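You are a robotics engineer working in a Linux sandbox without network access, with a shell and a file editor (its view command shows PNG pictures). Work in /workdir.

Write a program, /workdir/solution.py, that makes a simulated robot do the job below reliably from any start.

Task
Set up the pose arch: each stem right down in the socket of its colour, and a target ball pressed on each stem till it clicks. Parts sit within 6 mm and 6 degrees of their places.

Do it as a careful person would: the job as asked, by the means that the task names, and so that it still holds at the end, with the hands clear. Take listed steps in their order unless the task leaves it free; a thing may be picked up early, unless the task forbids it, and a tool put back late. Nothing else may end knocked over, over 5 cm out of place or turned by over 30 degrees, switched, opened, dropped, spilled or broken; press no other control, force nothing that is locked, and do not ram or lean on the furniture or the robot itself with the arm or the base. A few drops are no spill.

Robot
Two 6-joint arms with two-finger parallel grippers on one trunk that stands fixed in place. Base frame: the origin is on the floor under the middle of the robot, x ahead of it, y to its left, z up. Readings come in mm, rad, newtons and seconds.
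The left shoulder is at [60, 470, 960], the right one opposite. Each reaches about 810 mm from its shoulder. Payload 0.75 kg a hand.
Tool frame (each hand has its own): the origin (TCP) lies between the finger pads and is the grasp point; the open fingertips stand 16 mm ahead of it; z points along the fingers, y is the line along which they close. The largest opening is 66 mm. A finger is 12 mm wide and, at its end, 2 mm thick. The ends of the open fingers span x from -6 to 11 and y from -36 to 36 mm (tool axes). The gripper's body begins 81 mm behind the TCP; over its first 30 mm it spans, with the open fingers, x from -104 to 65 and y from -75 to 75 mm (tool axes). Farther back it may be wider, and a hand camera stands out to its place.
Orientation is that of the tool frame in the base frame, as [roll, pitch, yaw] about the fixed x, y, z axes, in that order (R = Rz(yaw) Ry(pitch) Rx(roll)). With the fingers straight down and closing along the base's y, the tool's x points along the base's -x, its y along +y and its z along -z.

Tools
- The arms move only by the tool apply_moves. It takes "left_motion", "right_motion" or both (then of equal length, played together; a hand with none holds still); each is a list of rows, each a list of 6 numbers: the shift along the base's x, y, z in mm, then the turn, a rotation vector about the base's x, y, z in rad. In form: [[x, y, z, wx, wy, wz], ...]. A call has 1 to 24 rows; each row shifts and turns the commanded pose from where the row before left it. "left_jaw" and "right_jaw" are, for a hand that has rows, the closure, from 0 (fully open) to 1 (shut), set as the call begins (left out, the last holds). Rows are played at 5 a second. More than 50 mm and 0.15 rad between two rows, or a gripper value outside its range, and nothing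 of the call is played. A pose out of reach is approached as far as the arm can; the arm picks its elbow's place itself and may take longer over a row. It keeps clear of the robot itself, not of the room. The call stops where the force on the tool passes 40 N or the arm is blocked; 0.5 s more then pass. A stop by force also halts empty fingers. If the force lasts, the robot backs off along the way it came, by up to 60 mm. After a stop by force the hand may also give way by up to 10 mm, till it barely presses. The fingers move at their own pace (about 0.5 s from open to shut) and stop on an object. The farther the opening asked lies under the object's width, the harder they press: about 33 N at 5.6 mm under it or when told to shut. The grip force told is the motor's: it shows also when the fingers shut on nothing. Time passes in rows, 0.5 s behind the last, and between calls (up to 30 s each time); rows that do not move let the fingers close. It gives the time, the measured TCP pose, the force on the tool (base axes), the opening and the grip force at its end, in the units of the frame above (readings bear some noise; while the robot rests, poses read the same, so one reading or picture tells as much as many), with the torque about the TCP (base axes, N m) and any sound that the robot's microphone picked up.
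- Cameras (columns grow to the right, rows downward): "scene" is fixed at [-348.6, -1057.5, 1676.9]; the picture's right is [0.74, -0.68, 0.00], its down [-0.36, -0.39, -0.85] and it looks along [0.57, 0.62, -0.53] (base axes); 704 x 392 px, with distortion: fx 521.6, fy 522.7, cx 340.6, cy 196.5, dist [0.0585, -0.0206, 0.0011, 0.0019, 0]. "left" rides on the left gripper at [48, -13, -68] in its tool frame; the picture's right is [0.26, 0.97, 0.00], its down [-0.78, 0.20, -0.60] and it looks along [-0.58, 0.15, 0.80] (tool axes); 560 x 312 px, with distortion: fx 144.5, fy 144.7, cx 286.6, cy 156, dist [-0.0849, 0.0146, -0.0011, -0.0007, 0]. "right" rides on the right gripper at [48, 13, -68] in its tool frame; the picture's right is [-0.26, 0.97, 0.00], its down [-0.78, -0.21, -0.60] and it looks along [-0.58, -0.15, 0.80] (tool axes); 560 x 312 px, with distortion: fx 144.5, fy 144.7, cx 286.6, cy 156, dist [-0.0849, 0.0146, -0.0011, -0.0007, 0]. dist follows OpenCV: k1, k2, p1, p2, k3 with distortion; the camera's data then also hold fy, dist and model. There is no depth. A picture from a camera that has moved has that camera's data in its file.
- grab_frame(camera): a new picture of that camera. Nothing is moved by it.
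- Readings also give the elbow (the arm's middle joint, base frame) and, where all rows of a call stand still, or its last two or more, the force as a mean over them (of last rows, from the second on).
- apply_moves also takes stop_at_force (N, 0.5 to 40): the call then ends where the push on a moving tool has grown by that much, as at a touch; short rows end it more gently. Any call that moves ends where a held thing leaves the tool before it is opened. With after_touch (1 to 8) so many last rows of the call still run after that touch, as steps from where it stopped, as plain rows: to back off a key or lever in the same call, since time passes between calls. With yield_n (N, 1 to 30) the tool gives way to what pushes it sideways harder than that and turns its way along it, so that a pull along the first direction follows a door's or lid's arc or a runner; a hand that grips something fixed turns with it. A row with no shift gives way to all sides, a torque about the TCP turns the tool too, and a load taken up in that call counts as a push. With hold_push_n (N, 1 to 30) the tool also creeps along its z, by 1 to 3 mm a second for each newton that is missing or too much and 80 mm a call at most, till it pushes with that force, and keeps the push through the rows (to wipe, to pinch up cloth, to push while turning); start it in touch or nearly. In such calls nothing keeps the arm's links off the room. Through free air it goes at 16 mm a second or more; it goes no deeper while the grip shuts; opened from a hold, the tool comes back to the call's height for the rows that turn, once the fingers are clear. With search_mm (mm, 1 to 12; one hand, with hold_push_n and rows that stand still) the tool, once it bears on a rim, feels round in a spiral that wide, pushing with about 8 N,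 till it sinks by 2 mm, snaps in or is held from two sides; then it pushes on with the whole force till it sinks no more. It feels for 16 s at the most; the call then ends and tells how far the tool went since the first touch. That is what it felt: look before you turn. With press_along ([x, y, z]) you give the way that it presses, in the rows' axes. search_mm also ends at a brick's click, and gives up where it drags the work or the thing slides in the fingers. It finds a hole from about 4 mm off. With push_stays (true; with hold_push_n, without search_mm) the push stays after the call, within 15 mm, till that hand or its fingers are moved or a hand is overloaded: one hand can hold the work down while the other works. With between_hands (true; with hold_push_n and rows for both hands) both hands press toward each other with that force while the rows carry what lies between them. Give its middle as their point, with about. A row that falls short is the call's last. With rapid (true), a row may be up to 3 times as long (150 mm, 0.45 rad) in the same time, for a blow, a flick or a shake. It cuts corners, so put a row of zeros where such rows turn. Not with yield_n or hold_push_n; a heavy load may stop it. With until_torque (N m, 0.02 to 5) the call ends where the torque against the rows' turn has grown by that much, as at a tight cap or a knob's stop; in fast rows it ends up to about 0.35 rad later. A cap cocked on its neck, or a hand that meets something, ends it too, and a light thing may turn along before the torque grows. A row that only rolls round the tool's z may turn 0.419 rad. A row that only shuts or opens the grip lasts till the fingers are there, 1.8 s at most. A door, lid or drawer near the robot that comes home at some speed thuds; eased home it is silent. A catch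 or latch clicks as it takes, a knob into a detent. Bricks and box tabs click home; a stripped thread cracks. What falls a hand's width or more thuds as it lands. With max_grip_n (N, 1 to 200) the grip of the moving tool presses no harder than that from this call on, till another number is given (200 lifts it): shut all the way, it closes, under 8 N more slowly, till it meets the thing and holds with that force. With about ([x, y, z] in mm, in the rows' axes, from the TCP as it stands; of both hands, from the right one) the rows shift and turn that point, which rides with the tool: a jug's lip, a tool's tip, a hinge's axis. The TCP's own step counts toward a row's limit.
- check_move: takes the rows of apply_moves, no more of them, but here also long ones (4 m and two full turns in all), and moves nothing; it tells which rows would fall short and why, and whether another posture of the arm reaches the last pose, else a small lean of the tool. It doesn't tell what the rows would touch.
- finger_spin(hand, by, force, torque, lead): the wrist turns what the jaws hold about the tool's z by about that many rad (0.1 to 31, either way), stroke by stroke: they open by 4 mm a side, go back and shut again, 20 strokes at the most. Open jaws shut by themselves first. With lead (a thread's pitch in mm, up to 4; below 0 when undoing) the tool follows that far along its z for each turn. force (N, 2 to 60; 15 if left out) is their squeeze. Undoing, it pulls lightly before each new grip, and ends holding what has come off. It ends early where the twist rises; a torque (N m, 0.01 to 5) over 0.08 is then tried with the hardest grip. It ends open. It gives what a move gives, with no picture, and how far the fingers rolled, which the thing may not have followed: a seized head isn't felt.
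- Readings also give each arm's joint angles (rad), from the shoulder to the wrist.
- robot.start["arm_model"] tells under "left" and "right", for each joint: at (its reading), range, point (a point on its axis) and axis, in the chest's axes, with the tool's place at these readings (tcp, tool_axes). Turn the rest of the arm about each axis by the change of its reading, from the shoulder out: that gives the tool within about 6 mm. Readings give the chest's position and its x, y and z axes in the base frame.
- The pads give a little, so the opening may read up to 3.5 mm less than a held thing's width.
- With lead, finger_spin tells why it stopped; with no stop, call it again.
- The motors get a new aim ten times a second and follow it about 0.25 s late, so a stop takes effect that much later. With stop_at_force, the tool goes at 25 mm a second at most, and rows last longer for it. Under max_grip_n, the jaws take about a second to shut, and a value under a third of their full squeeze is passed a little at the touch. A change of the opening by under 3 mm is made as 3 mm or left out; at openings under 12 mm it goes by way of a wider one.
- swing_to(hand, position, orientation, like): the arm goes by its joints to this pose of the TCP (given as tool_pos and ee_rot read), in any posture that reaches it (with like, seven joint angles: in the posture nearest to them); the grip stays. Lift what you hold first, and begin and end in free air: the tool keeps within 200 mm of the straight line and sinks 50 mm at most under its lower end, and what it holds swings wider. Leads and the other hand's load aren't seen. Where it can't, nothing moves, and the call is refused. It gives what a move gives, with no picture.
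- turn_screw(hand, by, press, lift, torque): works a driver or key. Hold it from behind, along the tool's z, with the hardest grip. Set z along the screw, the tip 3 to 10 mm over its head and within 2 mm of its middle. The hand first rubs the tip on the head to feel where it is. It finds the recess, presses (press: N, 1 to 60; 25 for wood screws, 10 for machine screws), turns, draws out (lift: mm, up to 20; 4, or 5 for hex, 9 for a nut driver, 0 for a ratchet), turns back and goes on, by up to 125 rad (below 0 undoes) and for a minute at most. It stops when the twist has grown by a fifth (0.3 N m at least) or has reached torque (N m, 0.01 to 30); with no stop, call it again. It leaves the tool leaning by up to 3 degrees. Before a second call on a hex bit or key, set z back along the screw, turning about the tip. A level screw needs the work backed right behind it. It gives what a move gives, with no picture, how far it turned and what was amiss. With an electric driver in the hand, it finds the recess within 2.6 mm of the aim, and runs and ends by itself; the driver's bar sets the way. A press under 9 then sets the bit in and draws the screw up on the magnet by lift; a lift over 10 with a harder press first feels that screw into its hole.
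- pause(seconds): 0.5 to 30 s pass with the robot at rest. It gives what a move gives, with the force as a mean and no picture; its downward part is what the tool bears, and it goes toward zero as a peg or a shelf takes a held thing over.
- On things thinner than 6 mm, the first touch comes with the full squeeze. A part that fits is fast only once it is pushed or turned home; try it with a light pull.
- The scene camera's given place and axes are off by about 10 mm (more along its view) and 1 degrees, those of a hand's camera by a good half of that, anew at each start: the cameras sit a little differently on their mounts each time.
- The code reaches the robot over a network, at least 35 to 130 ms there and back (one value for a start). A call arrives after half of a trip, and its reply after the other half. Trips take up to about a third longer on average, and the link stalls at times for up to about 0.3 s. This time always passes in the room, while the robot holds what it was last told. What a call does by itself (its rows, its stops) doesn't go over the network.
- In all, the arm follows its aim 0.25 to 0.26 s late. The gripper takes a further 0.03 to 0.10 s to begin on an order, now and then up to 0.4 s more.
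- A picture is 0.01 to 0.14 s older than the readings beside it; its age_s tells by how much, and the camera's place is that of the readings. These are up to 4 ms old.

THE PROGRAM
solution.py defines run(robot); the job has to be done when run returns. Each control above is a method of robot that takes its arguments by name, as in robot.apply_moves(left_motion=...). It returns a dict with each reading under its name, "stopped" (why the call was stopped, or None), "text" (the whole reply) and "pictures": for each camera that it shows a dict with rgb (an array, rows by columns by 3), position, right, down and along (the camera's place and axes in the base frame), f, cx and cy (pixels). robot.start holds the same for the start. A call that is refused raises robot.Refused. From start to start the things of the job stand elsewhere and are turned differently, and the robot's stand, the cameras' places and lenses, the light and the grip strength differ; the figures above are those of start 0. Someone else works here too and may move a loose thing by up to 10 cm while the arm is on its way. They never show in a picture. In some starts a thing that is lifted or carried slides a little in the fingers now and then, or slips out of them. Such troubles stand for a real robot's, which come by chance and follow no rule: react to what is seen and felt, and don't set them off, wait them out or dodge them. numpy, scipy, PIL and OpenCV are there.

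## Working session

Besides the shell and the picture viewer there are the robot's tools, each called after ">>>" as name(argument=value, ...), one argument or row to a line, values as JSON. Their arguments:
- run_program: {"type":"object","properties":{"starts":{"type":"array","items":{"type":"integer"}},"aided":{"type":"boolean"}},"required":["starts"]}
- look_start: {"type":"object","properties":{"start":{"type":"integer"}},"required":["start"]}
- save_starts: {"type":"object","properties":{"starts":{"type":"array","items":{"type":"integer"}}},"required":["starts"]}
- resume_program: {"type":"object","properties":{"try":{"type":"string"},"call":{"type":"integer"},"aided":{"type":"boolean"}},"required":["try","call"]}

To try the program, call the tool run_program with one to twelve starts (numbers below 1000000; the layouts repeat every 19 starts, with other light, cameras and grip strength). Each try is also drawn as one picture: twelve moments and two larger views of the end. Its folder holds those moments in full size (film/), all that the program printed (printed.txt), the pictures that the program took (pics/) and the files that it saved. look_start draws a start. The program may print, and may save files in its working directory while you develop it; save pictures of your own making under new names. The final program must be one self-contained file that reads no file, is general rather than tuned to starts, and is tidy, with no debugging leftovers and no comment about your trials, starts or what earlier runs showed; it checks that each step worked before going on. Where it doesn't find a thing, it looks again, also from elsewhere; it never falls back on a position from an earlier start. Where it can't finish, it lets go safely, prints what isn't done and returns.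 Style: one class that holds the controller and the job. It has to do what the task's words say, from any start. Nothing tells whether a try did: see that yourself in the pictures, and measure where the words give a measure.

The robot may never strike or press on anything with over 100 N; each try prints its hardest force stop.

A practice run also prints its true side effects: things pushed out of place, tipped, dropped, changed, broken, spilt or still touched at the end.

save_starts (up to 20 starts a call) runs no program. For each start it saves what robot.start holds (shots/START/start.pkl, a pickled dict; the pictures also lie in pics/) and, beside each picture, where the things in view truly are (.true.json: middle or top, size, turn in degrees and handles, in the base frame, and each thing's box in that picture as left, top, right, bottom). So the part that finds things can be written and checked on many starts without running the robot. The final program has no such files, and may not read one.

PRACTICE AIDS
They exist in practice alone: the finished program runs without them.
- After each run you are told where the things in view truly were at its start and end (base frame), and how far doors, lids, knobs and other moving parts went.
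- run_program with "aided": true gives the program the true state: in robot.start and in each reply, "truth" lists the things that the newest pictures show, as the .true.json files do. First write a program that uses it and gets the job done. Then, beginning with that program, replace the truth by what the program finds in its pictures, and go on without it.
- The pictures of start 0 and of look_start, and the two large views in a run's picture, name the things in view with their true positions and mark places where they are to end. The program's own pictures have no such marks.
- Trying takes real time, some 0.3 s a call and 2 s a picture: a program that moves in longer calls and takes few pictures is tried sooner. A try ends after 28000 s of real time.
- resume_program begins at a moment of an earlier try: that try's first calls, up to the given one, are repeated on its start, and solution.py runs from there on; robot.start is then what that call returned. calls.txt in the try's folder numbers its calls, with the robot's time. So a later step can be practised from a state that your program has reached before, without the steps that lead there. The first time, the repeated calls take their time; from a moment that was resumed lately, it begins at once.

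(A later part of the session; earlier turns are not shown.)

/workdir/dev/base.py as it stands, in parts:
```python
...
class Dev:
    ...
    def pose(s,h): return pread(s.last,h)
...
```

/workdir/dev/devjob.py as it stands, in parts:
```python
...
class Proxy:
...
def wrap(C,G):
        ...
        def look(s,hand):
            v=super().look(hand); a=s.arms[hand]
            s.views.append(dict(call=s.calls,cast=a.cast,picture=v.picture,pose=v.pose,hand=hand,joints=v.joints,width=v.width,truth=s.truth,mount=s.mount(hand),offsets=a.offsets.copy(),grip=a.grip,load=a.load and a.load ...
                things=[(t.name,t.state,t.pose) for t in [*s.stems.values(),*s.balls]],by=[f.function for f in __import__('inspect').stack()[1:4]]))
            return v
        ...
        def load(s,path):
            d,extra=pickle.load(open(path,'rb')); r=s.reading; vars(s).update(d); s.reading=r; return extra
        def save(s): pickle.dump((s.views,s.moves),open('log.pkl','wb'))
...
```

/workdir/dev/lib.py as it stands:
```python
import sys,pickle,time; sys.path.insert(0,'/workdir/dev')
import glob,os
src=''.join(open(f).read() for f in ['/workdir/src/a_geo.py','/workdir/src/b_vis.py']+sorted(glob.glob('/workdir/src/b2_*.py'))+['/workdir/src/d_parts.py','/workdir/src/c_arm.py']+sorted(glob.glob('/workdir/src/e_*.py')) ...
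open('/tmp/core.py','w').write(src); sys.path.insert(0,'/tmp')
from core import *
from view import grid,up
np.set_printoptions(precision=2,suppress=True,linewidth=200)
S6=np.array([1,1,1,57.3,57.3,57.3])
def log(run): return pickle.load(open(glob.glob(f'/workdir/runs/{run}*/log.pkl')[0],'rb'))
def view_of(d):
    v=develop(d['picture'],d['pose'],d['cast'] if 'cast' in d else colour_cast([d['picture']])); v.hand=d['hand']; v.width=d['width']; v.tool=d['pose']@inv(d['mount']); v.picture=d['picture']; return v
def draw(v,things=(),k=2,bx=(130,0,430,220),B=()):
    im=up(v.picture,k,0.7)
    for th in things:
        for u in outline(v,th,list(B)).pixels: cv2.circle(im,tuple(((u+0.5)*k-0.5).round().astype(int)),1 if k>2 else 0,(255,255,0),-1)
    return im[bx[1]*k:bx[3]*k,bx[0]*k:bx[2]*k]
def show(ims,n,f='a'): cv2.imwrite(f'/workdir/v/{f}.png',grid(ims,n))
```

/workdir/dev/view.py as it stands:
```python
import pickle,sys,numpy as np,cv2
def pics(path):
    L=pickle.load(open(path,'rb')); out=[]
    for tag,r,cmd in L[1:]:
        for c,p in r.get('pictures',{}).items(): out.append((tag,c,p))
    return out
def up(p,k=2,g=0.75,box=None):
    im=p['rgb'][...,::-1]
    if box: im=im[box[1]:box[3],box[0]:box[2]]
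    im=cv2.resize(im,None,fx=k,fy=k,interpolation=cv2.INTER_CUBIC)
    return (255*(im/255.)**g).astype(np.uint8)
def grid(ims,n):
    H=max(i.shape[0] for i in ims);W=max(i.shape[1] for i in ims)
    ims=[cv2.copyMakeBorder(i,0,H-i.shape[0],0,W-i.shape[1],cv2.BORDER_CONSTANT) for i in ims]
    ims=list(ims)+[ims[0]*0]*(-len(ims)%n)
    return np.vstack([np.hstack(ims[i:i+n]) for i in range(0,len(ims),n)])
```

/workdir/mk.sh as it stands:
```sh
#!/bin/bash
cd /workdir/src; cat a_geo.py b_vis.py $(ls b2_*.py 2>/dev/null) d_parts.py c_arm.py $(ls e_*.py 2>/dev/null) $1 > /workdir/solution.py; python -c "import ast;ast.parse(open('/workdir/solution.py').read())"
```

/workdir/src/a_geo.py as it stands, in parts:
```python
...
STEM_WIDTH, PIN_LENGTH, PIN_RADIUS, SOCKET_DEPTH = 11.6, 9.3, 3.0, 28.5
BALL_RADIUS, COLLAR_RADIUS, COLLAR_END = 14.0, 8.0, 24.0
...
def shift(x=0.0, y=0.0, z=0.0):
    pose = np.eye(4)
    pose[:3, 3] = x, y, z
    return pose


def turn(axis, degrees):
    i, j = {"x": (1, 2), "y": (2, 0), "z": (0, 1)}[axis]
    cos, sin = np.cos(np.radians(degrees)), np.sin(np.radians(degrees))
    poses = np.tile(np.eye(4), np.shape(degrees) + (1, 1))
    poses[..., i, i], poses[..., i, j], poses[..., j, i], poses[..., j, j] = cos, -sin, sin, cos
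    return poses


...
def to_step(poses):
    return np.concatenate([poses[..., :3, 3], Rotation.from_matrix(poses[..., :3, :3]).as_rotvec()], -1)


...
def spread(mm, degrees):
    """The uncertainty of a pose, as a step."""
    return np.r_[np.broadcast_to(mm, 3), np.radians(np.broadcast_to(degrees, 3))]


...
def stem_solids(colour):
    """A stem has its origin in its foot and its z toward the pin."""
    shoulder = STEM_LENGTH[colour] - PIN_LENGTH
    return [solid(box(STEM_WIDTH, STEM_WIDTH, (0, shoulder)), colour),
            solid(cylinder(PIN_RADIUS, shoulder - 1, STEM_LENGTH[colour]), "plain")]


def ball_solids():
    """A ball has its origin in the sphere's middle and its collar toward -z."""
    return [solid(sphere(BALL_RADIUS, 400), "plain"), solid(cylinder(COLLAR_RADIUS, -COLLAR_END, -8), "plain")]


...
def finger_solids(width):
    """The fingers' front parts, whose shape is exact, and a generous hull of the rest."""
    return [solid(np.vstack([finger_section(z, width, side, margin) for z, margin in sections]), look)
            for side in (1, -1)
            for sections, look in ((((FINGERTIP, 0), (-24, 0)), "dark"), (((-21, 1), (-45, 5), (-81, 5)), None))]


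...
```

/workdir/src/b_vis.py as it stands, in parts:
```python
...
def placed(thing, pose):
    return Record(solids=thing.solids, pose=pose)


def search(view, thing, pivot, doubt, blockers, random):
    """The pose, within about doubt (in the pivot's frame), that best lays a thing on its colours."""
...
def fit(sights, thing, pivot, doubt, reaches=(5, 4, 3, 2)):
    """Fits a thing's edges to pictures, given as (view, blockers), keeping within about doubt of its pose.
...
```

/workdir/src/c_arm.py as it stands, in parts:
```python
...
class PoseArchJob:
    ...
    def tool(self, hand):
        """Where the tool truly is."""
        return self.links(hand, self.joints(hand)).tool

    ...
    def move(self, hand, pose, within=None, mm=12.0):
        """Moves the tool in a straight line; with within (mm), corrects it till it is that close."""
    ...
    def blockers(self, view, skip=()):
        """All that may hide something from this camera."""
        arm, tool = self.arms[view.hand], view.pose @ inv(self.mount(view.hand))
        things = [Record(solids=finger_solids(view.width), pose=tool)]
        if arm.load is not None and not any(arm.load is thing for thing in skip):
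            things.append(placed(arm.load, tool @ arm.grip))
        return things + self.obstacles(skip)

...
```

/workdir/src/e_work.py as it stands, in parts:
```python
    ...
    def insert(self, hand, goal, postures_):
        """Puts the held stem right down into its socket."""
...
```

>>> run_program(
  starts=[5,7,13,18],
  aided=true,
)

```text
start 5: the program ran to its end; ended at 193 s after 127 calls; force stops 0; side effects: none; picture: runs/012_start5/film.png
truly, at the start (base frame, mm): red stem middle [370.0, 275.0, 788.0], turned -90.0 degrees; yellow stem middle [370.0, 410.0, 798.0], turned -90.0 degrees; green stem middle [370.0, 230.0, 808.0], turned -90.0 degrees; blue stem middle [370.0, 320.0, 798.0], turned -90.0 degrees; purple stem middle [370.0, 365.0, 788.0], turned -90.0 degrees; target ball middle [284.0, -63.0, 753.0], turned 162.0 degrees; target ball middle [450.0, -240.0, 753.0], turned 123.0 degrees; target ball middle [370.0, -250.0, 765.0], turned 90.0 degrees; target ball middle [290.0, -210.0, 753.0], turned 88.0 degrees; target ball middle [262.0, -263.0, 752.0], turned 94.0 degrees
truly, at the end (base frame, mm): green stem middle [510.0, 30.0, 868.0], turned -180.0 degrees; target ball middle [284.0, -63.0, 753.0], turned 162.0 degrees; target ball middle [515.0, 23.0, 944.0], turned -167.0 degrees; target ball middle [370.0, -250.0, 765.0], turned 90.0 degrees; target ball middle [290.0, -210.0, 753.0], turned 88.0 degrees; target ball middle [262.0, -263.0, 752.0], turned 94.0 degrees; leaflet middle [764.0, -8.0, 873.0], turned -80.0 degrees
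.62 -279.49   29.89] tilt 4.0 yaw -6.0 3 0.0
  examined [-219.4  -245.18   13.74] tilt 72.0 yaw 87.0 3 24.3
  examined [-221.65  -94.63   13.59] tilt 72.0 yaw 161.0 3 42.4
take ball right [   3.      0.      9.     -0.   -105.01   -0.  ] [ 0.53  0.67  1.61 -0.05  0.91  1.58] 105
  change [ 0.88  0.24 -1.77  0.12  0.24 -0.44]
  width 25.8 25.3 [-0.08  0.67  0.38 -0.06  0.01 -0.06]
DUMP pre at call 119
   push 5.3 0.0 [ 0.49 -0.18  6.91  0.3  -0.23  0.09] [1.25 0.28 3.69]
   push 2.9 0.0 [ 0.76 -0.41  6.83  0.27 -0.23 -0.14] [-7.5  -6.95  3.56]
   push 2.8 4.0 [ 0.8  -0.14  6.74  0.16 -0.35  0.11] [1.55 1.24 7.79]
   push 2.7 8.0 [ 0.9  -0.17  6.64  0.08 -0.36  0.12] [-3.78 -3.5  11.43]
time: 189.2
left_tool_pos: [337.9, 521.5, 1041.0]
left_ee_rot: [-3.14, 0.0, -3.137]
left_contact_force: [1.5, 0.1, 0.6]
left_wrist_torque: [0.05, -0.02, 0.03]
left_width: 31.9
left_grip_force: 0.1
left_joint angles: [-0.185, -0.25, 0.0, 1.902, 0.002, 1.489, -0.18]
left_elbow: [43.9, 466.9, 1265.2]
right_tool_pos: [507.4, 14.6, 949.7]
right_ee_rot: [-3.079, 1.281, -2.826]
right_contact_force: [-2.8, -4.4, 11.4]
right_wrist_torque: [0.01, -0.08, -0.04]
right_width: 25.8
right_grip_force: 26.2
right_joint angles: [1.031, 0.724, 0.0, 1.325, -1.662, 0.745, 1.95]
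right_elbow: [184.9, -261.1, 1144.9]
right joints allow a turn about the tool's z of: [1.047, -4.887]
chest position: [-0.2, 0.0, 960.0]
chest axes: [[1.0, 0.0, 0.0002], [0.0, 1.0, 0.0], [-0.0002, 0.0, 1.0]] ['stopped', 'text', 'time', 'left_tool_pos', 'left_ee_rot', 'left_contact_force', 'left_wrist_torque', 'left_width', 'left_grip_force', 'left_joint angles', 'left_elbow', 'right_tool_pos', 'right_ee_rot', 'right_contact_force', 'right_wrist_torque', 'right_width', 'right_grip_force', 'right_joint angles', 'right_elbow', "right joints allow a turn about the tool's z of", 'chest position', 'chest axes', 'truth', 'pictures']
t 192.5 real 172 calls 127 table 741.5 arch [505.47  32.04 741.51   0.     0.     0.39] rack-arch [-139.97  290.      0.      0.      0.     -0.14]
left off [ 0.83 -0.28  0.2  -1.46  1.88 -2.08] mount [ 45.63 -13.99 -73.46] [-0.15 -0.    0.08 -0.02  0.34 -0.03] n 10 chi [1.1 0.9 0.9 0.5 0.8 0.5 1.  0.4 0.5 0.6] bias [ 1.9  6.   0.9  0.8  1.  -2.9 -1.6  0.1 -2.7  4.  -1.4  0.4]
right off [ 1.56  0.46 -0.85 -3.    0.96  2.94] mount [ 40.88  12.54 -68.46] [-0.06  0.05  0.27 -0.3  -0.1   0.05] n 9 chi [1.  1.1 1.5 1.9 0.9 0.8 0.7 2.  1.4] bias [-0.   3.3  1.  -6.7  1.8 -3.1  0.4  3.3  0.4 -0.9 -0.6  6.5]

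start 7: the program ran to its end; ended at 205 s after 144 calls; force stops 0; side effects: none; picture: runs/012_start7/film.png
truly, at the start (base frame, mm): red stem middle [370.0, 175.0, 788.0], turned -90.0 degrees; yellow stem middle [370.0, 310.0, 798.0], turned -90.0 degrees; green stem middle [370.0, 130.0, 808.0], turned -90.0 degrees; blue stem middle [370.0, 220.0, 798.0], turned -90.0 degrees; purple stem middle [370.0, 265.0, 788.0], turned -90.0 degrees; target ball middle [282.0, -271.0, 753.0], turned -129.0 degrees; target ball middle [352.0, -294.0, 759.0], turned -69.0 degrees; target ball middle [358.0, -354.0, 759.0], turned 68.0 degrees; target ball middle [481.0, -305.0, 753.0], turned 1.0 degrees; target ball middle [300.0, -422.0, 753.0], turned -41.0 degrees
truly, at the end (base frame, mm): red stem middle [370.0, 175.0, 788.0], turned -90.0 degrees; yellow stem middle [370.0, 310.0, 798.0], turned -90.0 degrees; green stem middle [510.0, -70.0, 868.0], turned -90.0 degrees; blue stem middle [370.0, 220.0, 798.0], turned -90.0 degrees; purple stem middle [370.0, 265.0, 788.0], turned -90.0 degrees; target ball middle [282.0, -271.0, 753.0], turned -129.0 degrees; target ball middle [352.0, -294.0, 759.0], turned -69.0 degrees; target ball middle [358.0, -354.0, 759.0], turned 68.0 degrees; target ball middle [510.0, -70.0, 940.0], turned -107.0 degrees; target ball middle [300.0, -422.0, 753.0], turned -41.0 degrees; leaflet middle [746.0, -150.0, 873.0], turned -103.0 degrees
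2  1.96 -0.01 -0.07  0.19] [-2.68  8.61  1.98]
   push -0.5 0.0 [ 0.54  0.31  1.76 -0.27 -0.31  0.06] [ 1.13 -0.92  4.02]
   push -0.7 4.0 [ 0.53  0.6   1.55 -0.38 -0.18  0.13] [-3.84  8.2   5.46]
   push -0.9 8.0 [ 0.97  0.45  0.96 -0.22 -0.26  0.28] [-2.21  6.88  9.79]
   push -1.5 12.0 [ 0.78  0.57  0.76 -0.13 -0.33  0.32] [ 3.04 -4.16 15.34]
   #137 text: heard: snap
   push -1.7 16.0 [ 0.3   1.41 -0.17 -0.06 -0.39  0.38] [ 2.49 -5.77 18.22]
   push -2.7 20.0 [ 0.3   1.4  -0.17 -0.08 -0.44  0.33] [-0.54  2.14 22.4 ]
   push -2.7 24.0 [ 0.18  1.09 -0.17  0.03 -0.35  0.2 ] [-4.04  6.95 24.46]
   push -2.7 28.0 [ 0.07  0.87 -0.48 -0.19 -0.26  0.23] [-1.53  2.42 28.59]
time: 201.4
left_tool_pos: [335.9, 520.7, 1040.7]
left_ee_rot: [3.136, 0.002, -3.14]
left_contact_force: [0.2, 0.0, 0.2]
left_wrist_torque: [-0.01, -0.02, 0.01]
left_width: 65.9
left_grip_force: 0.2
left_joint angles: [-0.178, -0.257, 0.0, 1.911, -0.005, 1.487, -0.176]
left_elbow: [42.2, 467.0, 1265.1]
right_tool_pos: [513.2, -78.8, 955.8]
right_ee_rot: [3.002, 1.318, -1.7]
right_contact_force: [-2.5, -1.1, 28.6]
right_wrist_torque: [0.41, 0.06, 0.19]
right_width: 25.8
right_grip_force: 23.8
right_joint angles: [0.408, 0.688, 0.0, 1.4, 1.536, 1.108, -1.995]
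right_elbow: [277.0, -376.1, 1153.8]
right joints allow a turn about the tool's z of: [5.061, -1.047]
chest position: [-0.4, -0.1, 960.1]
chest axes: [[1.0, 0.0, 0.0005], [0.0, 1.0, -0.0001], [-0.0005, 0.0001, 1.0]] ['stopped', 'text', 'time', 'left_tool_pos', 'left_ee_rot', 'left_contact_force', 'left_wrist_torque', 'left_width', 'left_grip_force', 'left_joint angles', 'left_elbow', 'right_tool_pos', 'right_ee_rot', 'right_contact_force', 'right_wrist_torque', 'right_width', 'right_grip_force', 'right_joint angles', 'right_elbow', "right joints allow a turn about the tool's z of", 'chest position', 'chest axes', 'truth', 'pictures']
t 204.7 real 185 calls 144 table 741.2 arch [511.08 -65.01 741.23   0.     0.     0.77] rack-arch [-139.21  290.39    0.      0.      0.     -0.09]
left off [-0.72 -0.13 -0.13  2.95  0.66 -1.6 ] mount [ 50.89 -16.55 -68.98] [-0.13  0.01  0.16 -0.39  0.5  -0.03] n 9 chi [1.7 0.9 1.3 0.3 1.3 0.7 1.1 1.5 1.4] bias [ 0.8  2.5 -0.2  1.7 -1.  -2.1 -0.9  3.5  1.2  1.3 -1.8 -1.3]
right off [ 0.97  0.06 -0.06 -0.67 -1.91 -1.72] mount [ 42.34  12.73 -74.25] [-0.13  0.05  0.11 -0.41 -0.3  -0.03] n 12 chi [0.5 1.3 0.7 0.6 1.3 0.6 0.4 0.8 2.4 1.5 0.6 1. ] bias [ 1.3  2.4  1.   2.5  2.9 -0.9  0.  -0.2 -0.4  2.4 -1.  -0.8]

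start 13: the program ran to its end; ended at 204 s after 133 calls; force stops 0; side effects: arch ball4 on the floor; arch ball1 broken; picture: runs/012_start13/film.png
truly, at the start (base frame, mm): red stem middle [420.0, 275.0, 788.0], turned -90.0 degrees; yellow stem middle [420.0, 410.0, 798.0], turned -90.0 degrees; green stem middle [420.0, 230.0, 808.0], turned -90.0 degrees; blue stem middle [420.0, 320.0, 798.0], turned -90.0 degrees; purple stem middle [420.0, 365.0, 788.0], turned -90.0 degrees; target ball middle [472.0, -63.0, 753.0], turned -104.0 degrees; target ball middle [335.0, -58.0, 753.0], turned -52.0 degrees; target ball middle [338.0, -247.0, 753.0], turned -142.0 degrees; target ball middle [435.0, -312.0, 759.0], turned 85.0 degrees; target ball middle [613.0, -298.0, 753.0], turned -67.0 degrees
truly, at the end (base frame, mm): red stem middle [420.0, 275.0, 788.0], turned -90.0 degrees; yellow stem middle [420.0, 410.0, 798.0], turned -90.0 degrees; green stem middle [560.0, 30.0, 868.0], turned -90.0 degrees; blue stem middle [420.0, 320.0, 798.0], turned -90.0 degrees; purple stem middle [420.0, 365.0, 788.0], turned -90.0 degrees; target ball middle [427.0, -99.0, 753.0], turned 162.0 degrees; target ball middle [338.0, -247.0, 753.0], turned -142.0 degrees; target ball middle [435.0, -312.0, 759.0], turned 85.0 degrees; target ball middle [56.0, 334.0, 12.0], turned 179.0 degrees; leaflet middle [767.0, 133.0, 873.0], turned -71.0 degrees
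2.44  13.88] tilt 74.0 yaw 168.0 3 37.1
  examined [-227.85  -83.14   13.74] tilt 72.0 yaw -50.0 3 10.7
take ball right [   3.      0.      9.     -0.   -105.01   -0.  ] [ 0.31  0.94  1.08  0.03  0.98 -1.67] 107
  change [-0.84 -0.26  0.3   0.18 -0.49 -0.67]
  width 25.8 26.3 [ 0.45 -1.06 -0.23  0.26  0.09  0.1 ]
DUMP pre at call 125
   push 5.3 0.0 [ 0.68 -0.32  9.7   0.11 -0.43 -0.1 ] [-3.73  2.12  4.82]
   push 5.3 0.0 [ 0.67 -0.22  9.62 -0.04 -0.43  0.03] [-4.54  3.26  5.22]
   push 5.3 4.0 [ 0.78 -0.3   9.6   0.07 -0.43 -0.1 ] [-2.63  2.29  9.11]
   push 5.3 8.0 [ 0.73 -0.4   9.63  0.17 -0.43  0.  ] [ 1.92 -1.72 11.99]
time: 201.1
left_tool_pos: [339.4, 523.4, 1041.2]
left_ee_rot: [3.14, 0.003, 3.14]
left_contact_force: [0.3, -0.4, 0.0]
left_wrist_torque: [-0.01, 0.01, 0.03]
left_width: 32.1
left_grip_force: 0.0
left_joint angles: [-0.188, -0.246, 0.0, 1.899, 0.0, 1.487, -0.19]
left_elbow: [45.1, 467.0, 1265.1]
right_tool_pos: [552.1, 27.7, 958.7]
right_ee_rot: [-3.121, 1.316, -1.768]
right_contact_force: [2.1, 1.4, 12.0]
right_wrist_torque: [0.16, -0.04, -0.03]
right_width: 25.8
right_grip_force: 26.2
right_joint angles: [0.602, 0.85, 0.0, 1.077, 1.587, 0.719, -1.829]
right_elbow: [278.0, -320.0, 1113.0]
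right joints allow a turn about the tool's z of: [4.887, -1.222]
chest position: [-0.3, 0.1, 960.0]
chest axes: [[1.0, 0.0, 0.0002], [0.0, 1.0, 0.0], [-0.0002, 0.0, 1.0]] ['stopped', 'text', 'time', 'left_tool_pos', 'left_ee_rot', 'left_contact_force', 'left_wrist_torque', 'left_width', 'left_grip_force', 'left_joint angles', 'left_elbow', 'right_tool_pos', 'right_ee_rot', 'right_contact_force', 'right_wrist_torque', 'right_width', 'right_grip_force', 'right_joint angles', 'right_elbow', "right joints allow a turn about the tool's z of", 'chest position', 'chest axes', 'truth', 'pictures']
   #131 text: heard: thud, thud
   #132 text: heard: crash, thud
t 204.3 real 177 calls 133 table 740.2 arch [556.96  38.13 740.22   0.     0.     0.87] rack-arch [-140.49  289.6     0.      0.      0.     -0.02]
left off [ 0.77 -0.15  0.29  0.6   2.48  1.21] mount [ 48.21 -11.87 -63.94] [-0.09  0.09  0.19  0.19  0.25  0.02] n 10 chi [0.7 0.9 0.4 0.5 0.7 0.8 0.9 0.6 0.8 0.6] bias [-0.4  2.8 -1.1  2.4  4.8  1.3 -2.6  3.5 -1.7 -0.1 -0.6 -0.6]
right off [ 0.47 -0.2   0.45  1.41 -2.09 -0.34] mount [ 46.39  14.41 -69.42] [-0.07  0.    0.3  -0.01  0.25 -0.01] n 9 chi [2.1 1.5 0.3 0.9 0.2 1.4 1.2 2.4 1.2] bias [ 1.2  2.5 -0.1  1.5  3.2 -1.7 -1.7  2.9  0.9  4.5 -1.1 -1.5]

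start 18: the program ran to its end; ended at 234 s after 154 calls; force stops 0; side effects: arch ball2 on the floor; picture: runs/012_start18/film.png
truly, at the start (base frame, mm): red stem middle [370.0, 275.0, 788.0], turned -90.0 degrees; yellow stem middle [370.0, 410.0, 798.0], turned -90.0 degrees; green stem middle [370.0, 230.0, 808.0], turned -90.0 degrees; blue stem middle [370.0, 320.0, 798.0], turned -90.0 degrees; purple stem middle [370.0, 365.0, 788.0], turned -90.0 degrees; target ball middle [295.0, -119.0, 753.0], turned 59.0 degrees; target ball middle [390.0, -171.0, 758.0], turned 5.0 degrees; target ball middle [581.0, -250.0, 753.0], turned -40.0 degrees; target ball middle [332.0, -318.0, 753.0], turned 37.0 degrees; target ball middle [292.0, -322.0, 753.0], turned 139.0 degrees
truly, at the end (base frame, mm): red stem middle [370.0, 275.0, 788.0], turned -90.0 degrees; yellow stem middle [370.0, 410.0, 798.0], turned -90.0 degrees; green stem middle [510.0, 30.0, 868.0], turned -180.0 degrees; blue stem middle [370.0, 320.0, 798.0], turned -90.0 degrees; purple stem middle [370.0, 365.0, 788.0], turned -90.0 degrees; target ball middle [295.0, -119.0, 753.0], turned 59.0 degrees; target ball middle [390.0, -171.0, 758.0], turned 5.0 degrees; target ball middle [69.0, 274.0, 13.0], turned -154.0 degrees; target ball middle [332.0, -318.0, 753.0], turned 37.0 degrees; target ball middle [292.0, -322.0, 753.0], turned 139.0 degrees; leaflet middle [787.0, -42.0, 873.0], turned -81.0 degrees
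 19.76] tilt 75.0 yaw 51.0 3 0.0
  examined [-217.39 -152.31   13.42] tilt 72.0 yaw 57.0 3 23.6
take ball right [   3.      0.      9.     -0.   -118.01   -0.  ] [ 0.46  0.89  1.17 -0.16  0.96 -1.79] 123
  change [-0.51 -0.23  0.26 -0.18 -0.27  0.35]
  width 25.8 33.1 [ 0.71 -0.7  -0.54 -0.01  0.07  0.06]
DUMP pre at call 146
   push 5.3 0.0 [ 0.62 -0.85  9.07 -0.25 -0.23  0.04] [ 2.12 -1.52  4.08]
   push 5.1 0.0 [ 0.95 -1.03  9.08 -0.37 -0.44  0.19] [ 0.72 -2.23  3.88]
   push 5.1 4.0 [-0.61 -0.69  9.18 -0.42 -0.14 -0.08] [ 3.73 -5.31  3.05]
   push 5.2 8.0 [ 0.31 -0.54  8.97 -0.19 -0.23  0.03] [-4.51  6.32  8.06]
time: 230.7
left_tool_pos: [337.9, 521.0, 1041.9]
left_ee_rot: [3.14, -0.004, 3.138]
left_contact_force: [-0.1, 0.4, -0.4]
left_wrist_torque: [-0.01, 0.02, 0.04]
left_width: 31.8
left_grip_force: 0.0
left_joint angles: [-0.18, -0.248, 0.0, 1.897, -0.003, 1.496, -0.183]
left_elbow: [44.1, 467.0, 1265.0]
right_tool_pos: [512.6, 19.5, 964.0]
right_ee_rot: [3.019, 1.101, -1.709]
right_contact_force: [-6.4, -4.5, 8.0]
right_wrist_torque: [0.06, 0.03, -0.04]
right_width: 25.8
right_grip_force: 33.0
right_joint angles: [0.602, 0.805, 0.0, 1.007, 1.164, 0.927, -1.464]
right_elbow: [272.1, -324.0, 1125.2]
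right joints allow a turn about the tool's z of: [4.538, -1.571]
chest position: [-0.2, -0.3, 960.1]
chest axes: [[1.0, 0.0, 0.0001], [0.0, 1.0, 0.0], [-0.0001, 0.0, 1.0]] ['stopped', 'text', 'time', 'left_tool_pos', 'left_ee_rot', 'left_contact_force', 'left_wrist_torque', 'left_width', 'left_grip_force', 'left_joint angles', 'left_elbow', 'right_tool_pos', 'right_ee_rot', 'right_contact_force', 'right_wrist_torque', 'right_width', 'right_grip_force', 'right_joint angles', 'right_elbow', "right joints allow a turn about the tool's z of", 'chest position', 'chest axes', 'truth', 'pictures']
   #152 text: heard: thud
   #153 text: heard: thud, thud
t 234.1 real 206 calls 154 table 741.3 arch [512.02  30.32 741.26   0.     0.     0.08] rack-arch [-139.77  289.38    0.      0.      0.     -0.02]
left off [ 0.75  0.13 -0.28 -1.68  0.02  2.62] mount [ 46.94  -5.99 -70.35] [-0.1  -0.03  0.24  0.41  0.08  0.04] n 12 chi [0.5 1.  0.5 0.6 1.  0.7 1.  0.7 0.6 0.4 0.3 0.3] bias [ 1.8  6.7 -3.   2.1  5.5 -1.7 -1.6  3.1 -3.3  4.2 -0.8  2. ]
right off [ 0.63  0.07 -0.14 -1.38 -0.9  -2.82] mount [ 48.58   7.68 -68.33] [-0.06  0.09  0.17  0.1   0.18 -0.05] n 9 chi [1.5 1.3 2.3 1.2 0.4 0.5 0.7 2.2 1.5] bias [ 1.4  0.8  2.5 -0.7 -1.  -1.7  0.1 -4.4  3.2  2.4 -1.4  2.4]
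```

```bash
cd /workdir; cat > /tmp/c1.py <<'E'
exec(open('/workdir/dev/lib.py').read())
ims=[]
for s in (5,7,13,18):
    V,M=log('012_start%d'%s)
    for d in V[-5:-1]:
        v=view_of(d); st=[t for t in d['things'] if t[0]=='green stem'][0]
        th=[Record(solids=ball_solids(),pose=v.tool@d['grip']),Record(solids=stem_solids('green'),pose=st[2])]
        ims.append(draw(v,th,3,(230,0,360,130),[Record(solids=finger_solids(v.width),pose=v.tool)]+th[:1]))
show(ims,4)
E
python /tmp/c1.py; grep -h -E "leaflet|plate|seated|arch \(" runs/012_*/printed.txt | cut -c1-200 | head -40
```

```text
leaflet [110.  70.   0.   0.   0.  20.] 0.8298964
leaflet [120.  70.   0.   0.   0.  20.] 4.320281
plate [-130. -285.    0.    0.    0.   -0.] 0.17465867 None
plate [-140. -280.    0.    0.    0.    0.] 0.43365556 (np.float64(66.0), np.float64(0.9166666666666666), array([-141.91, -280.39,    6.11,   -0.09,    0.1 ,   -0.06]))
plate [-100. -225.    0.    0.    0.   -8.] 0.19961931 None
plate [-140. -280.    0.    0.    0.    0.] 0.43143398 (np.float64(66.0), np.float64(0.9850746268656716), array([-141.51, -276.14,    4.6 ,   -0.19,    0.02,   -0.19]))
plate [-130. -285.    0.    0.    0.    0.] 0.083537415 None
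  arch (array([ 8., 27., 15., 23., 21.,  6.,  0.]), array([11., 27., 17., 25., 21.,  6.,  0.]), array([ 0.01,  0.02,  0.3 ,  0.1 , -0.32,  0.02]))
  seated [40. 12.] [45. 12.] [ 0.12 -0.27  0.08  0.05  0.13 -0.15]
leaflet [180. -80.   0.   0.   0.   8.] 1.1705933
leaflet [180. -80.   0.   0.   0.   8.] 4.8375444
plate [-135. -285.    0.    0.    0.    0.] 0.14391688 None
plate [-140. -280.    0.    0.    0.    0.] 0.4228086 (np.float64(67.0), np.float64(0.9178082191780822), array([-141.52, -280.3 ,    5.87,    0.01,   -0.02,    0.01]))
plate [-140. -280.    0.    0.    0.    4.] 0.15823868 None
plate [-140. -280.    0.    0.    0.   -0.] 0.44902128 (np.float64(69.0), np.float64(0.9857142857142858), array([-141.04, -277.53,    4.77,   -0.22,   -0.24,   -0.11]))
plate [ -80. -300.    0.    0.    0.   -8.] 0.0067997174 None
  arch (array([ 8., 23., 13., 24., 18.,  2.,  0.]), array([ 9., 23., 17., 26., 19.,  2.,  0.]), array([-0.3 , -0.3 ,  0.54, -0.02, -0.2 ,  0.08]))
  arch (array([10., 24., 13., 25., 19.,  2.,  0.]), array([11., 24., 15., 27., 21.,  2.,  0.]), array([-0.18, -0.46,  0.73,  0.01, -0.21,  0.07]))
  arch (array([ 9., 18., 15., 24., 17.,  2.,  0.]), array([10., 18., 18., 27., 17.,  2.,  0.]), array([-0.25, -0.2 ,  0.49,  0.06, -0.14,  0.14]))
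  seated [70.  8.] [76.  9.] [-0.06 -0.02 -0.3   0.07 -0.3  -0.62]
leaflet [160. -50.   0.   0.   0.   8.] 1.0666482
leaflet [160. -50.   0.   0.   0.   8.] 4.9382477
plate [-135. -280.    0.    0.    0.   -0.] 0.14212349 None
plate [-140. -280.    0.    0.    0.    0.] 0.35894486 (np.float64(67.0), np.float64(0.9436619718309859), array([-141.07, -280.63,    5.4 ,   -0.01,   -0.07,   -0.09]))
plate [-135. -280.    0.    0.    0.   -0.] 0.27791345 None
plate [-140. -280.    0.    0.    0.    0.] 0.42851573 (np.float64(71.0), np.float64(0.9466666666666667), array([-141.04, -278.13,    4.15,   -0.35,   -0.11,   -0.19]))
plate [ -85. -260.    0.    0.    0.   -8.] 0.016692381 None
  arch (array([10., 24., 12., 20., 13.,  6.,  0.]), array([10., 24., 14., 23., 17.,  6.,  0.]), array([-0.27,  0.21,  0.6 ,  0.  , -0.27,  0.22]))
  seated [35.  6.] [40. 10.] [ 0.02 -0.04 -0.09  0.08 -0.17  0.01]
leaflet [140. -50.   0.   0.   0. -16.] 0.8911254
leaflet [140. -65.   0.   0.   0. -12.] 4.728244
plate [-135. -285.    0.    0.    0.   -0.] 0.15850097 None
plate [-140. -280.    0.    0.    0.   -0.] 0.36419278 (np.float64(66.0), np.float64(1.0), array([-140.94, -280.12,    5.78,   -0.06,   -0.04,   -0.08]))
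plate [-135. -280.    0.    0.    0.   -0.] 0.27669436 None
plate [-140. -280.    0.    0.    0.   -0.] 0.44929165 (np.float64(63.0), np.float64(1.0), array([-140.81, -276.84,    4.37,   -0.23,   -0.08,   -0.09]))
plate [-125. -285.    0.    0.    0.    4.] 0.062222037 None
  arch (array([55., 25.,  0., 12., 18.,  0.,  0.]), array([60., 25.,  3., 14., 20.,  0.,  0.]), array([ 2.69, -2.67,  0.59, -0.39, -0.64, -0.58]))
  seated [35.  9.] [41. 11.] [0.19 0.44 0.27 0.48 0.5  0.02]
```

View /workdir/v/a.png

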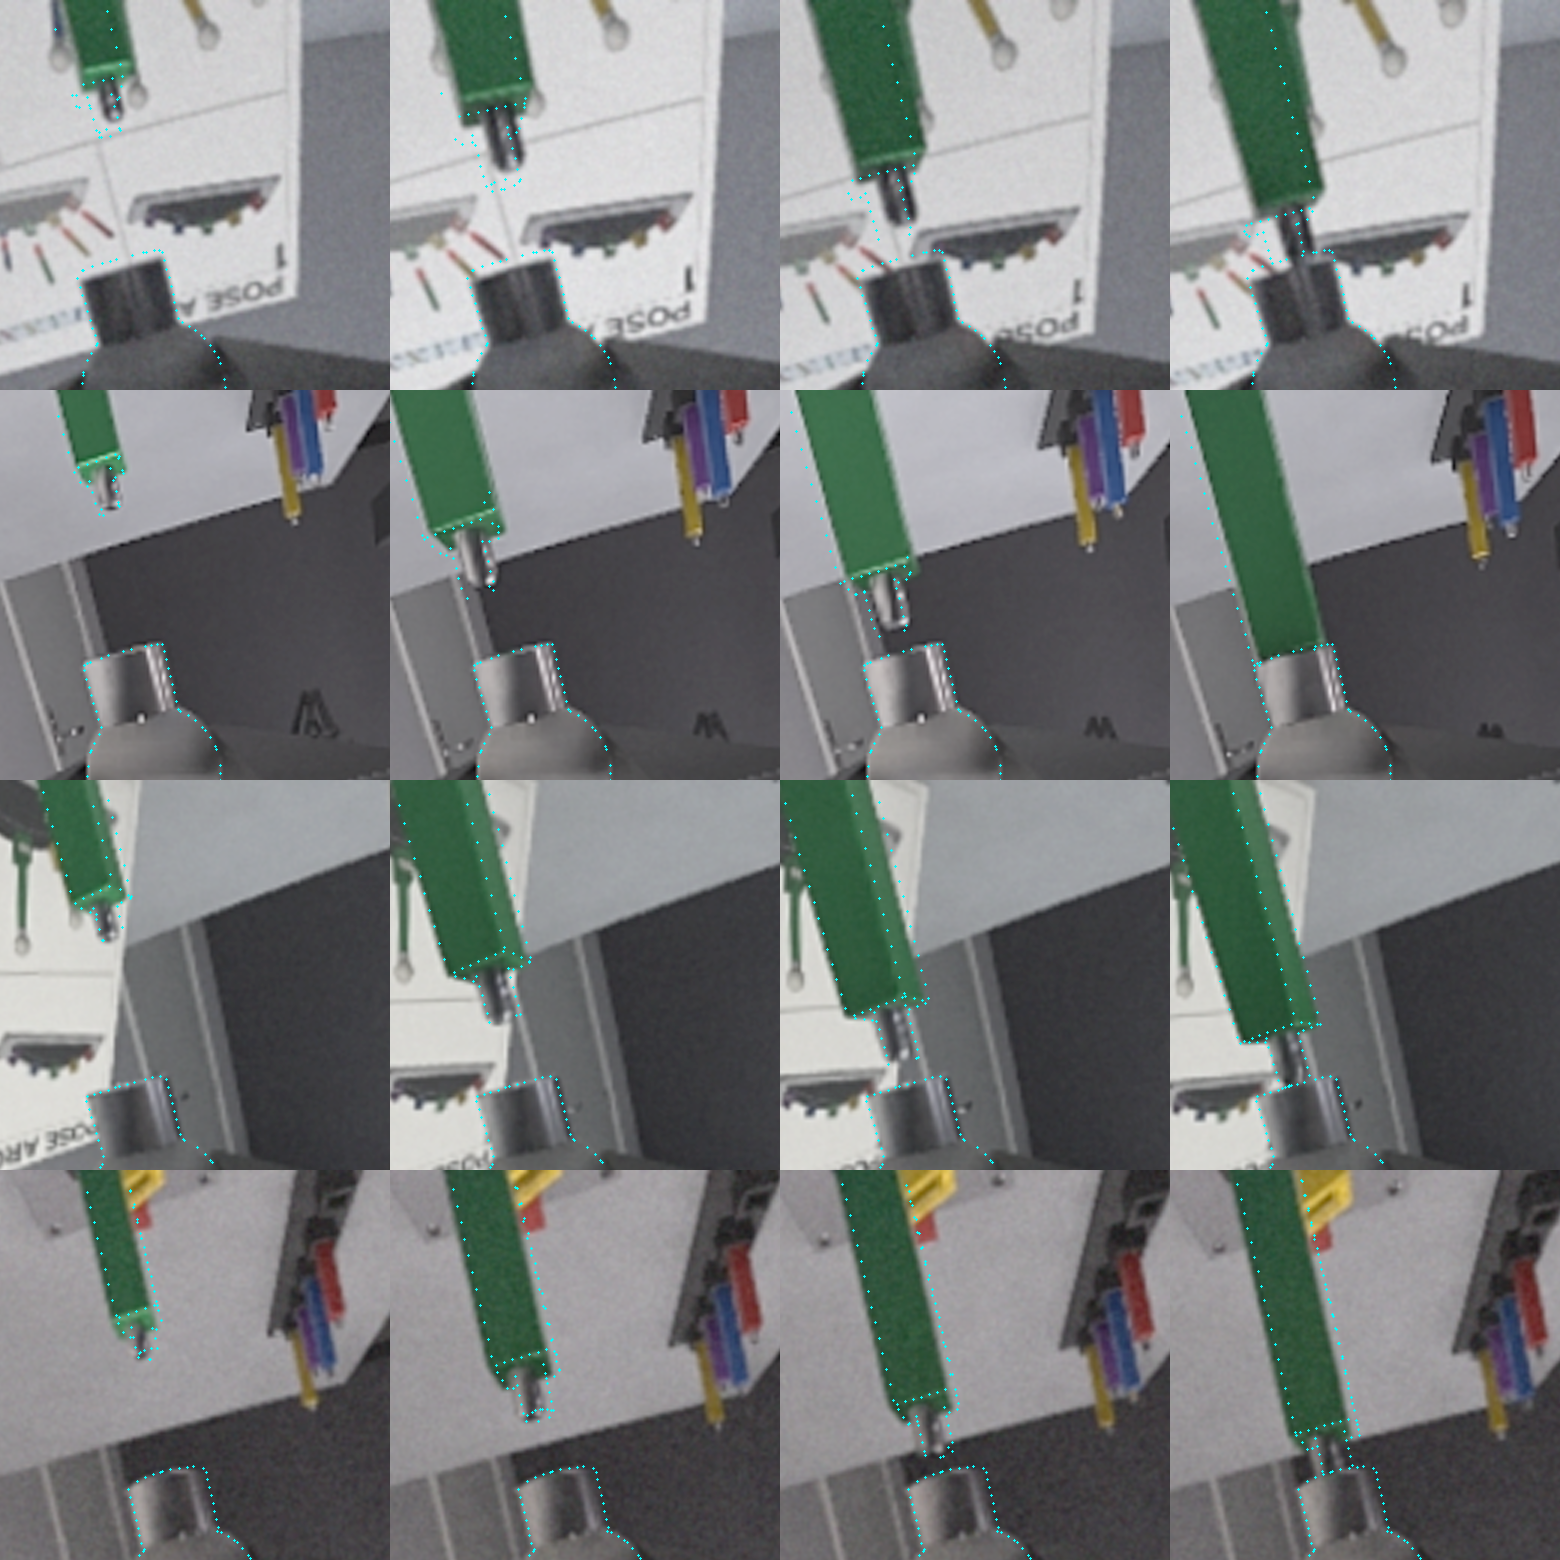

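```bash
cd /workdir; grep -h DUMP runs/012_*/printed.txt; sed -n '128,134p' runs/012_start7/calls.txt | cut -c1-150; cat > src/z_t6.py <<'E'

import sys,pickle,time,os; sys.path.insert(0,'/workdir/dev')
from devjob import wrap
S6=np.array([1,1,1,57.3,57.3,57.3])
def run(robot):
    J=wrap(PoseArchJob,globals())(robot,True)
    s=os.getcwd().split('start')[-1]
    ex=J.load('/workdir/runs/012_start%s/pre.pkl'%s); hand,seat=ex['hand'],ex['seat']; arm=J.arms[hand]; stem=J.stems['green']
    G=inv(arm.grip); D=PIN_LENGTH
    try:
        views=[]
        for P in (shift(z=D+20),shift(0,30,D+20),shift(0,-30,D+20),shift(z=D+20)@turn('z',25),shift(z=D+20)@turn('z',-25),shift(z=D+8)):
            try: J.move(hand,seat@P@G); views.append(J.look(hand))
            except Setback as e: print(e); views.append(None)
        top=seat@shift(z=-COLLAR_END); doubt=spread((3,3,2),(1.2,1.2,3))
        v=views[-1]; start=search(v,stem,top,doubt,J.blockers(v,[stem]),J.random)
        for name,sub in (('near',[5]),('lat',[0,1,2,5]),('spin',[0,3,4,5]),('all',range(6))):
            f=fit([(views[k],J.blockers(views[k],[stem])) for k in sub if views[k]],placed(stem,start),top,doubt)
            print(name,to_step(inv(top)@f.pose@inv(stem.pose)@top)*S6,f.met,f.seen)
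        seat=f.pose@inv(stem.pose)@seat
        def peck(x,y):
            at=seat@shift(x,y)
            J.move(hand,at@shift(z=D+3)@G,within=0.7); a=(inv(seat)@J.tool(hand)@arm.grip)[:3,3]
            J.move(hand,at@shift(z=D-5)@G,mm=2); b=(inv(seat)@J.tool(hand)@arm.grip)[:3,3]
            print('peck',x,y,a,b,'IN' if b[2]<D-3 else ''); J.look(hand)
            J.move(hand,at@shift(z=D+4)@G)
            return b
        R=[peck(x,0) for x in (0,-1,1,-2,2,-3,3,-4,4)]
        X=[x for x,b in zip((0,-1,1,-2,2,-3,3,-4,4),R) if b[2]<D-3]
        x=np.mean(X) if X else 0
        for y in (-1,1,-2,2,-3,3): peck(x,y)
    finally: J.save()
E
./mk.sh z_t6.py
```

```text
DUMP pre at call 125
DUMP pre at call 146
DUMP pre at call 119
DUMP pre at call 130
128 187.8 s apply_moves
129 188.8 s apply_moves
130 188.8 s grab_frame
131 190.6 s apply_moves
132 192.0 s apply_moves
133 193.2 s apply_moves
134 194.4 s apply_moves
```

>>> resume_program(
  try="012_start7",
  call=130,
)

```text
start 7: the program ran to its end; ended at 313 s after 131 calls; force stops 0; side effects: arch ball3 is still touched; picture: runs/013_start7/film.png
truly, at the start (base frame, mm): red stem middle [370.0, 175.0, 788.0], turned -90.0 degrees; yellow stem middle [370.0, 310.0, 798.0], turned -90.0 degrees; green stem middle [370.0, 130.0, 808.0], turned -90.0 degrees; blue stem middle [370.0, 220.0, 798.0], turned -90.0 degrees; purple stem middle [370.0, 265.0, 788.0], turned -90.0 degrees; target ball middle [282.0, -271.0, 753.0], turned -129.0 degrees; target ball middle [352.0, -294.0, 759.0], turned -69.0 degrees; target ball middle [358.0, -354.0, 759.0], turned 68.0 degrees; target ball middle [481.0, -305.0, 753.0], turned 1.0 degrees; target ball middle [300.0, -422.0, 753.0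], turned -41.0 degrees
truly, at the end (base frame, mm): red stem middle [370.0, 175.0, 788.0], turned -90.0 degrees; yellow stem middle [370.0, 310.0, 798.0], turned -90.0 degrees; green stem middle [510.0, -70.0, 868.0], turned -90.0 degrees; blue stem middle [370.0, 220.0, 798.0], turned -90.0 degrees; purple stem middle [370.0, 265.0, 788.0], turned -90.0 degrees; target ball middle [282.0, -271.0, 753.0], turned -129.0 degrees; target ball middle [352.0, -294.0, 759.0], turned -69.0 degrees; target ball middle [358.0, -354.0, 759.0], turned 68.0 degrees; target ball middle [507.0, -69.0, 949.0], turned -107.0 degrees; target ball middle [300.0, -422.0, 753.0], turned -41.0 degrees; leaflet middle [746.0, -150.0, 873.0], turned -103.0 degrees
near [ 1.8   1.02 -1.22  0.16 -0.07  1.22] [16. 13.] [18. 15.]
lat [ 0.06  1.44 -0.54 -0.3  -1.75  0.93] [52. 52.] [56. 71.]
spin [ 1.42  1.18 -1.12 -0.25 -0.91  0.69] [45. 58.] [58. 69.]
all [ 0.94  1.31 -0.89 -0.72 -1.56  0.09] [71. 74.] [ 88. 107.]
peck 0 0 [-0.11 -0.21 11.88] [-0.43  0.45  3.38] IN
peck -1 0 [-0.5  -0.03 12.18] [-0.77 -0.19  5.  ] IN
peck 1 0 [ 0.61  0.13 11.37] [ 0.95 -0.12  5.7 ] IN
peck -2 0 [-1.97  0.41 12.3 ] [-1.46  0.27  9.88] 
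peck 2 0 [ 1.4  -0.2  11.87] [1.26 0.25 3.37] IN
peck -3 0 [-2.55  0.32 12.21] [-1.69 -0.37  9.99] 
peck 3 0 [ 2.69 -0.03 11.97] [ 3.56 -1.14  9.64] 
peck -4 0 [-4.62  0.49 11.8 ] [-3.04 -0.82  9.88] 
peck 4 0 [ 4.11 -0.6  11.86] [ 4.91 -1.18  9.75] 
peck 0.5 -1 [ 0.03 -0.77 11.28] [ 1.44 -0.79  7.21] 
peck 0.5 1 [ 0.22  0.88 12.9 ] [1.27 0.34 9.64] 
peck 0.5 -2 [ 1.32 -1.46 10.66] [ 1.58 -3.15  9.85] 
peck 0.5 2 [ 0.18  1.61 12.09] [0.86 1.22 9.67] 
peck 0.5 -3 [ 1.45 -2.53 11.97] [ 1.73 -2.71  9.76] 
peck 0.5 3 [ 1.25  2.96 10.97] [1.87 2.77 9.57]
```

>>> resume_program(
  try="012_start13",
  call=125,
)

```text
start 13: the program ran to its end; ended at 333 s after 145 calls; force stops 0; side effects: arch ball4 is still touched; picture: runs/014_start13/film.png
truly, at the start (base frame, mm): red stem middle [420.0, 275.0, 788.0], turned -90.0 degrees; yellow stem middle [420.0, 410.0, 798.0], turned -90.0 degrees; green stem middle [420.0, 230.0, 808.0], turned -90.0 degrees; blue stem middle [420.0, 320.0, 798.0], turned -90.0 degrees; purple stem middle [420.0, 365.0, 788.0], turned -90.0 degrees; target ball middle [472.0, -63.0, 753.0], turned -104.0 degrees; target ball middle [335.0, -58.0, 753.0], turned -52.0 degrees; target ball middle [338.0, -247.0, 753.0], turned -142.0 degrees; target ball middle [435.0, -312.0, 759.0], turned 85.0 degrees; target ball middle [613.0, -298.0, 753.0], turned -67.0 degrees
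truly, at the end (base frame, mm): red stem middle [420.0, 275.0, 788.0], turned -90.0 degrees; yellow stem middle [420.0, 410.0, 798.0], turned -90.0 degrees; green stem middle [560.0, 30.0, 868.0], turned -90.0 degrees; blue stem middle [420.0, 320.0, 798.0], turned -90.0 degrees; purple stem middle [420.0, 365.0, 788.0], turned -90.0 degrees; target ball middle [472.0, -63.0, 753.0], turned -104.0 degrees; target ball middle [335.0, -58.0, 753.0], turned -52.0 degrees; target ball middle [338.0, -247.0, 753.0], turned -142.0 degrees; target ball middle [435.0, -312.0, 759.0], turned 85.0 degrees; target ball middle [558.0, 31.0, 952.0], turned -97.0 degrees; leaflet middle [767.0, 133.0, 873.0], turned -71.0 degrees
the right arm can't follow the line
near [ 0.05 -0.73  0.04 -0.05 -0.98 -1.41] [30. 11.] [32. 15.]
lat [ 0.37 -0.76  0.1   0.07 -0.15 -1.11] [87. 53.] [96. 68.]
spin [ 1.43 -0.86 -0.59  0.06 -0.07 -1.05] [61. 38.] [77. 54.]
all [ 0.98 -0.77 -0.08 -0.16 -0.19 -0.38] [99. 69.] [119.  91.]
peck 0 0 [-0.23 -0.44 11.91] [ 0.19 -0.77  9.17] 
peck -1 0 [-0.58  0.09 13.02] [-0.5   0.45  9.31] 
peck 1 0 [ 1.05  0.22 12.64] [0.65 0.63 2.67] IN
peck -2 0 [-1.96 -0.17 12.9 ] [-1.82  0.39  9.28] 
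peck 2 0 [ 1.61 -0.78 12.23] [0.16 1.02 1.98] IN
peck -3 0 [-2.56 -0.21 13.02] [-1.52 -0.89  9.29] 
peck 3 0 [ 3.61 -0.21 12.  ] [ 3.85 -0.59  8.9 ] 
peck -4 0 [-3.85  0.16 11.43] [-3.54 -0.81  9.35] 
peck 4 0 [ 5.19  0.29 12.4 ] [ 4.47 -0.64  9.  ] 
peck 1.5 -1 [ 1.24 -1.49 12.89] [ 0.64 -1.39  3.06] IN
peck 1.5 1 [ 0.72  1.39 12.39] [1.61 0.02 9.36] 
peck 1.5 -2 [ 2.   -2.32 13.14] [ 2.38 -2.43  8.79] 
peck 1.5 2 [ 1.54  1.37 13.2 ] [1.89 1.07 9.11] 
peck 1.5 -3 [ 1.13 -2.84 11.56] [ 2.31 -3.45  8.88] 
peck 1.5 3 [ 1.54  2.85 12.46] [2.17 2.4  9.49]
```

>>> resume_program(
  try="012_start18",
  call=146,
)

```text
start 18: the program ran to its end; ended at 373 s after 145 calls; force stops 0; side effects: arch ball2 is still touched; picture: runs/015_start18/film.png
truly, at the start (base frame, mm): red stem middle [370.0, 275.0, 788.0], turned -90.0 degrees; yellow stem middle [370.0, 410.0, 798.0], turned -90.0 degrees; green stem middle [370.0, 230.0, 808.0], turned -90.0 degrees; blue stem middle [370.0, 320.0, 798.0], turned -90.0 degrees; purple stem middle [370.0, 365.0, 788.0], turned -90.0 degrees; target ball middle [295.0, -119.0, 753.0], turned 59.0 degrees; target ball middle [390.0, -171.0, 758.0], turned 5.0 degrees; target ball middle [581.0, -250.0, 753.0], turned -40.0 degrees; target ball middle [332.0, -318.0, 753.0], turned 37.0 degrees; target ball middle [292.0, -322.0, 753.0], turned 139.0 degrees
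truly, at the end (base frame, mm): red stem middle [370.0, 275.0, 788.0], turned -90.0 degrees; yellow stem middle [370.0, 410.0, 798.0], turned -90.0 degrees; green stem middle [510.0, 30.0, 868.0], turned -180.0 degrees; blue stem middle [370.0, 320.0, 798.0], turned -90.0 degrees; purple stem middle [370.0, 365.0, 788.0], turned -90.0 degrees; target ball middle [295.0, -119.0, 753.0], turned 59.0 degrees; target ball middle [390.0, -171.0, 758.0], turned 5.0 degrees; target ball middle [505.0, 30.0, 952.0], turned -87.0 degrees; target ball middle [332.0, -318.0, 753.0], turned 37.0 degrees; target ball middle [292.0, -322.0, 753.0], turned 139.0 degrees; leaflet middle [787.0, -42.0, 873.0], turned -81.0 degrees
the right arm can't follow the line
near [-2.2  -1.12  0.99  0.1  -0.98 -2.25] [33. 16.] [34. 19.]
lat [ 0.32 -1.48 -0.34  0.48  0.74 -0.32] [93. 53.] [111.  74.]
spin [ 0.77 -1.49 -0.51  0.32 -0.05 -0.02] [80. 44.] [88. 62.]
all [ 0.61 -1.48 -0.47  0.3   0.27 -0.23] [118.  63.] [137.  94.]
peck 0 0 [-0.52  0.14 11.73] [-0.04 -1.15  9.46] 
peck -1 0 [-0.3  -0.41 12.56] [-0.57  0.27  9.43] 
peck 1 0 [ 0.29 -0.06 12.95] [0.93 0.65 2.29] IN
peck -2 0 [-1.83 -0.   12.32] [-1.46 -0.56  9.63] 
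peck 2 0 [ 1.48  0.04 11.85] [ 1.27 -0.38  3.7 ] IN
peck -3 0 [-3.04  0.01 11.2 ] [-1.75 -0.63  9.62] 
peck 3 0 [ 3.85 -0.55 13.81] [3.96 0.46 9.17] 
peck -4 0 [-3.41 -0.69 12.  ] [-3.48 -0.66  9.49] 
peck 4 0 [ 4.13 -0.14 12.91] [ 4.46 -0.49  9.4 ] 
peck 1.5 -1 [ 2.1  -0.03 11.76] [2.65 0.04 9.35] 
peck 1.5 1 [ 1.79  0.36 10.87] [1.77 0.85 4.01] IN
peck 1.5 -2 [ 1.58 -2.48 13.59] [ 2.31 -0.63  9.46] 
peck 1.5 2 [ 1.85  2.08 12.15] [2.53 1.44 9.26] 
peck 1.5 -3 [ 1.95 -2.48 12.77] [ 2.35 -2.68  9.47] 
peck 1.5 3 [ 1.33  3.6  12.55] [2.01 4.   9.27]
```

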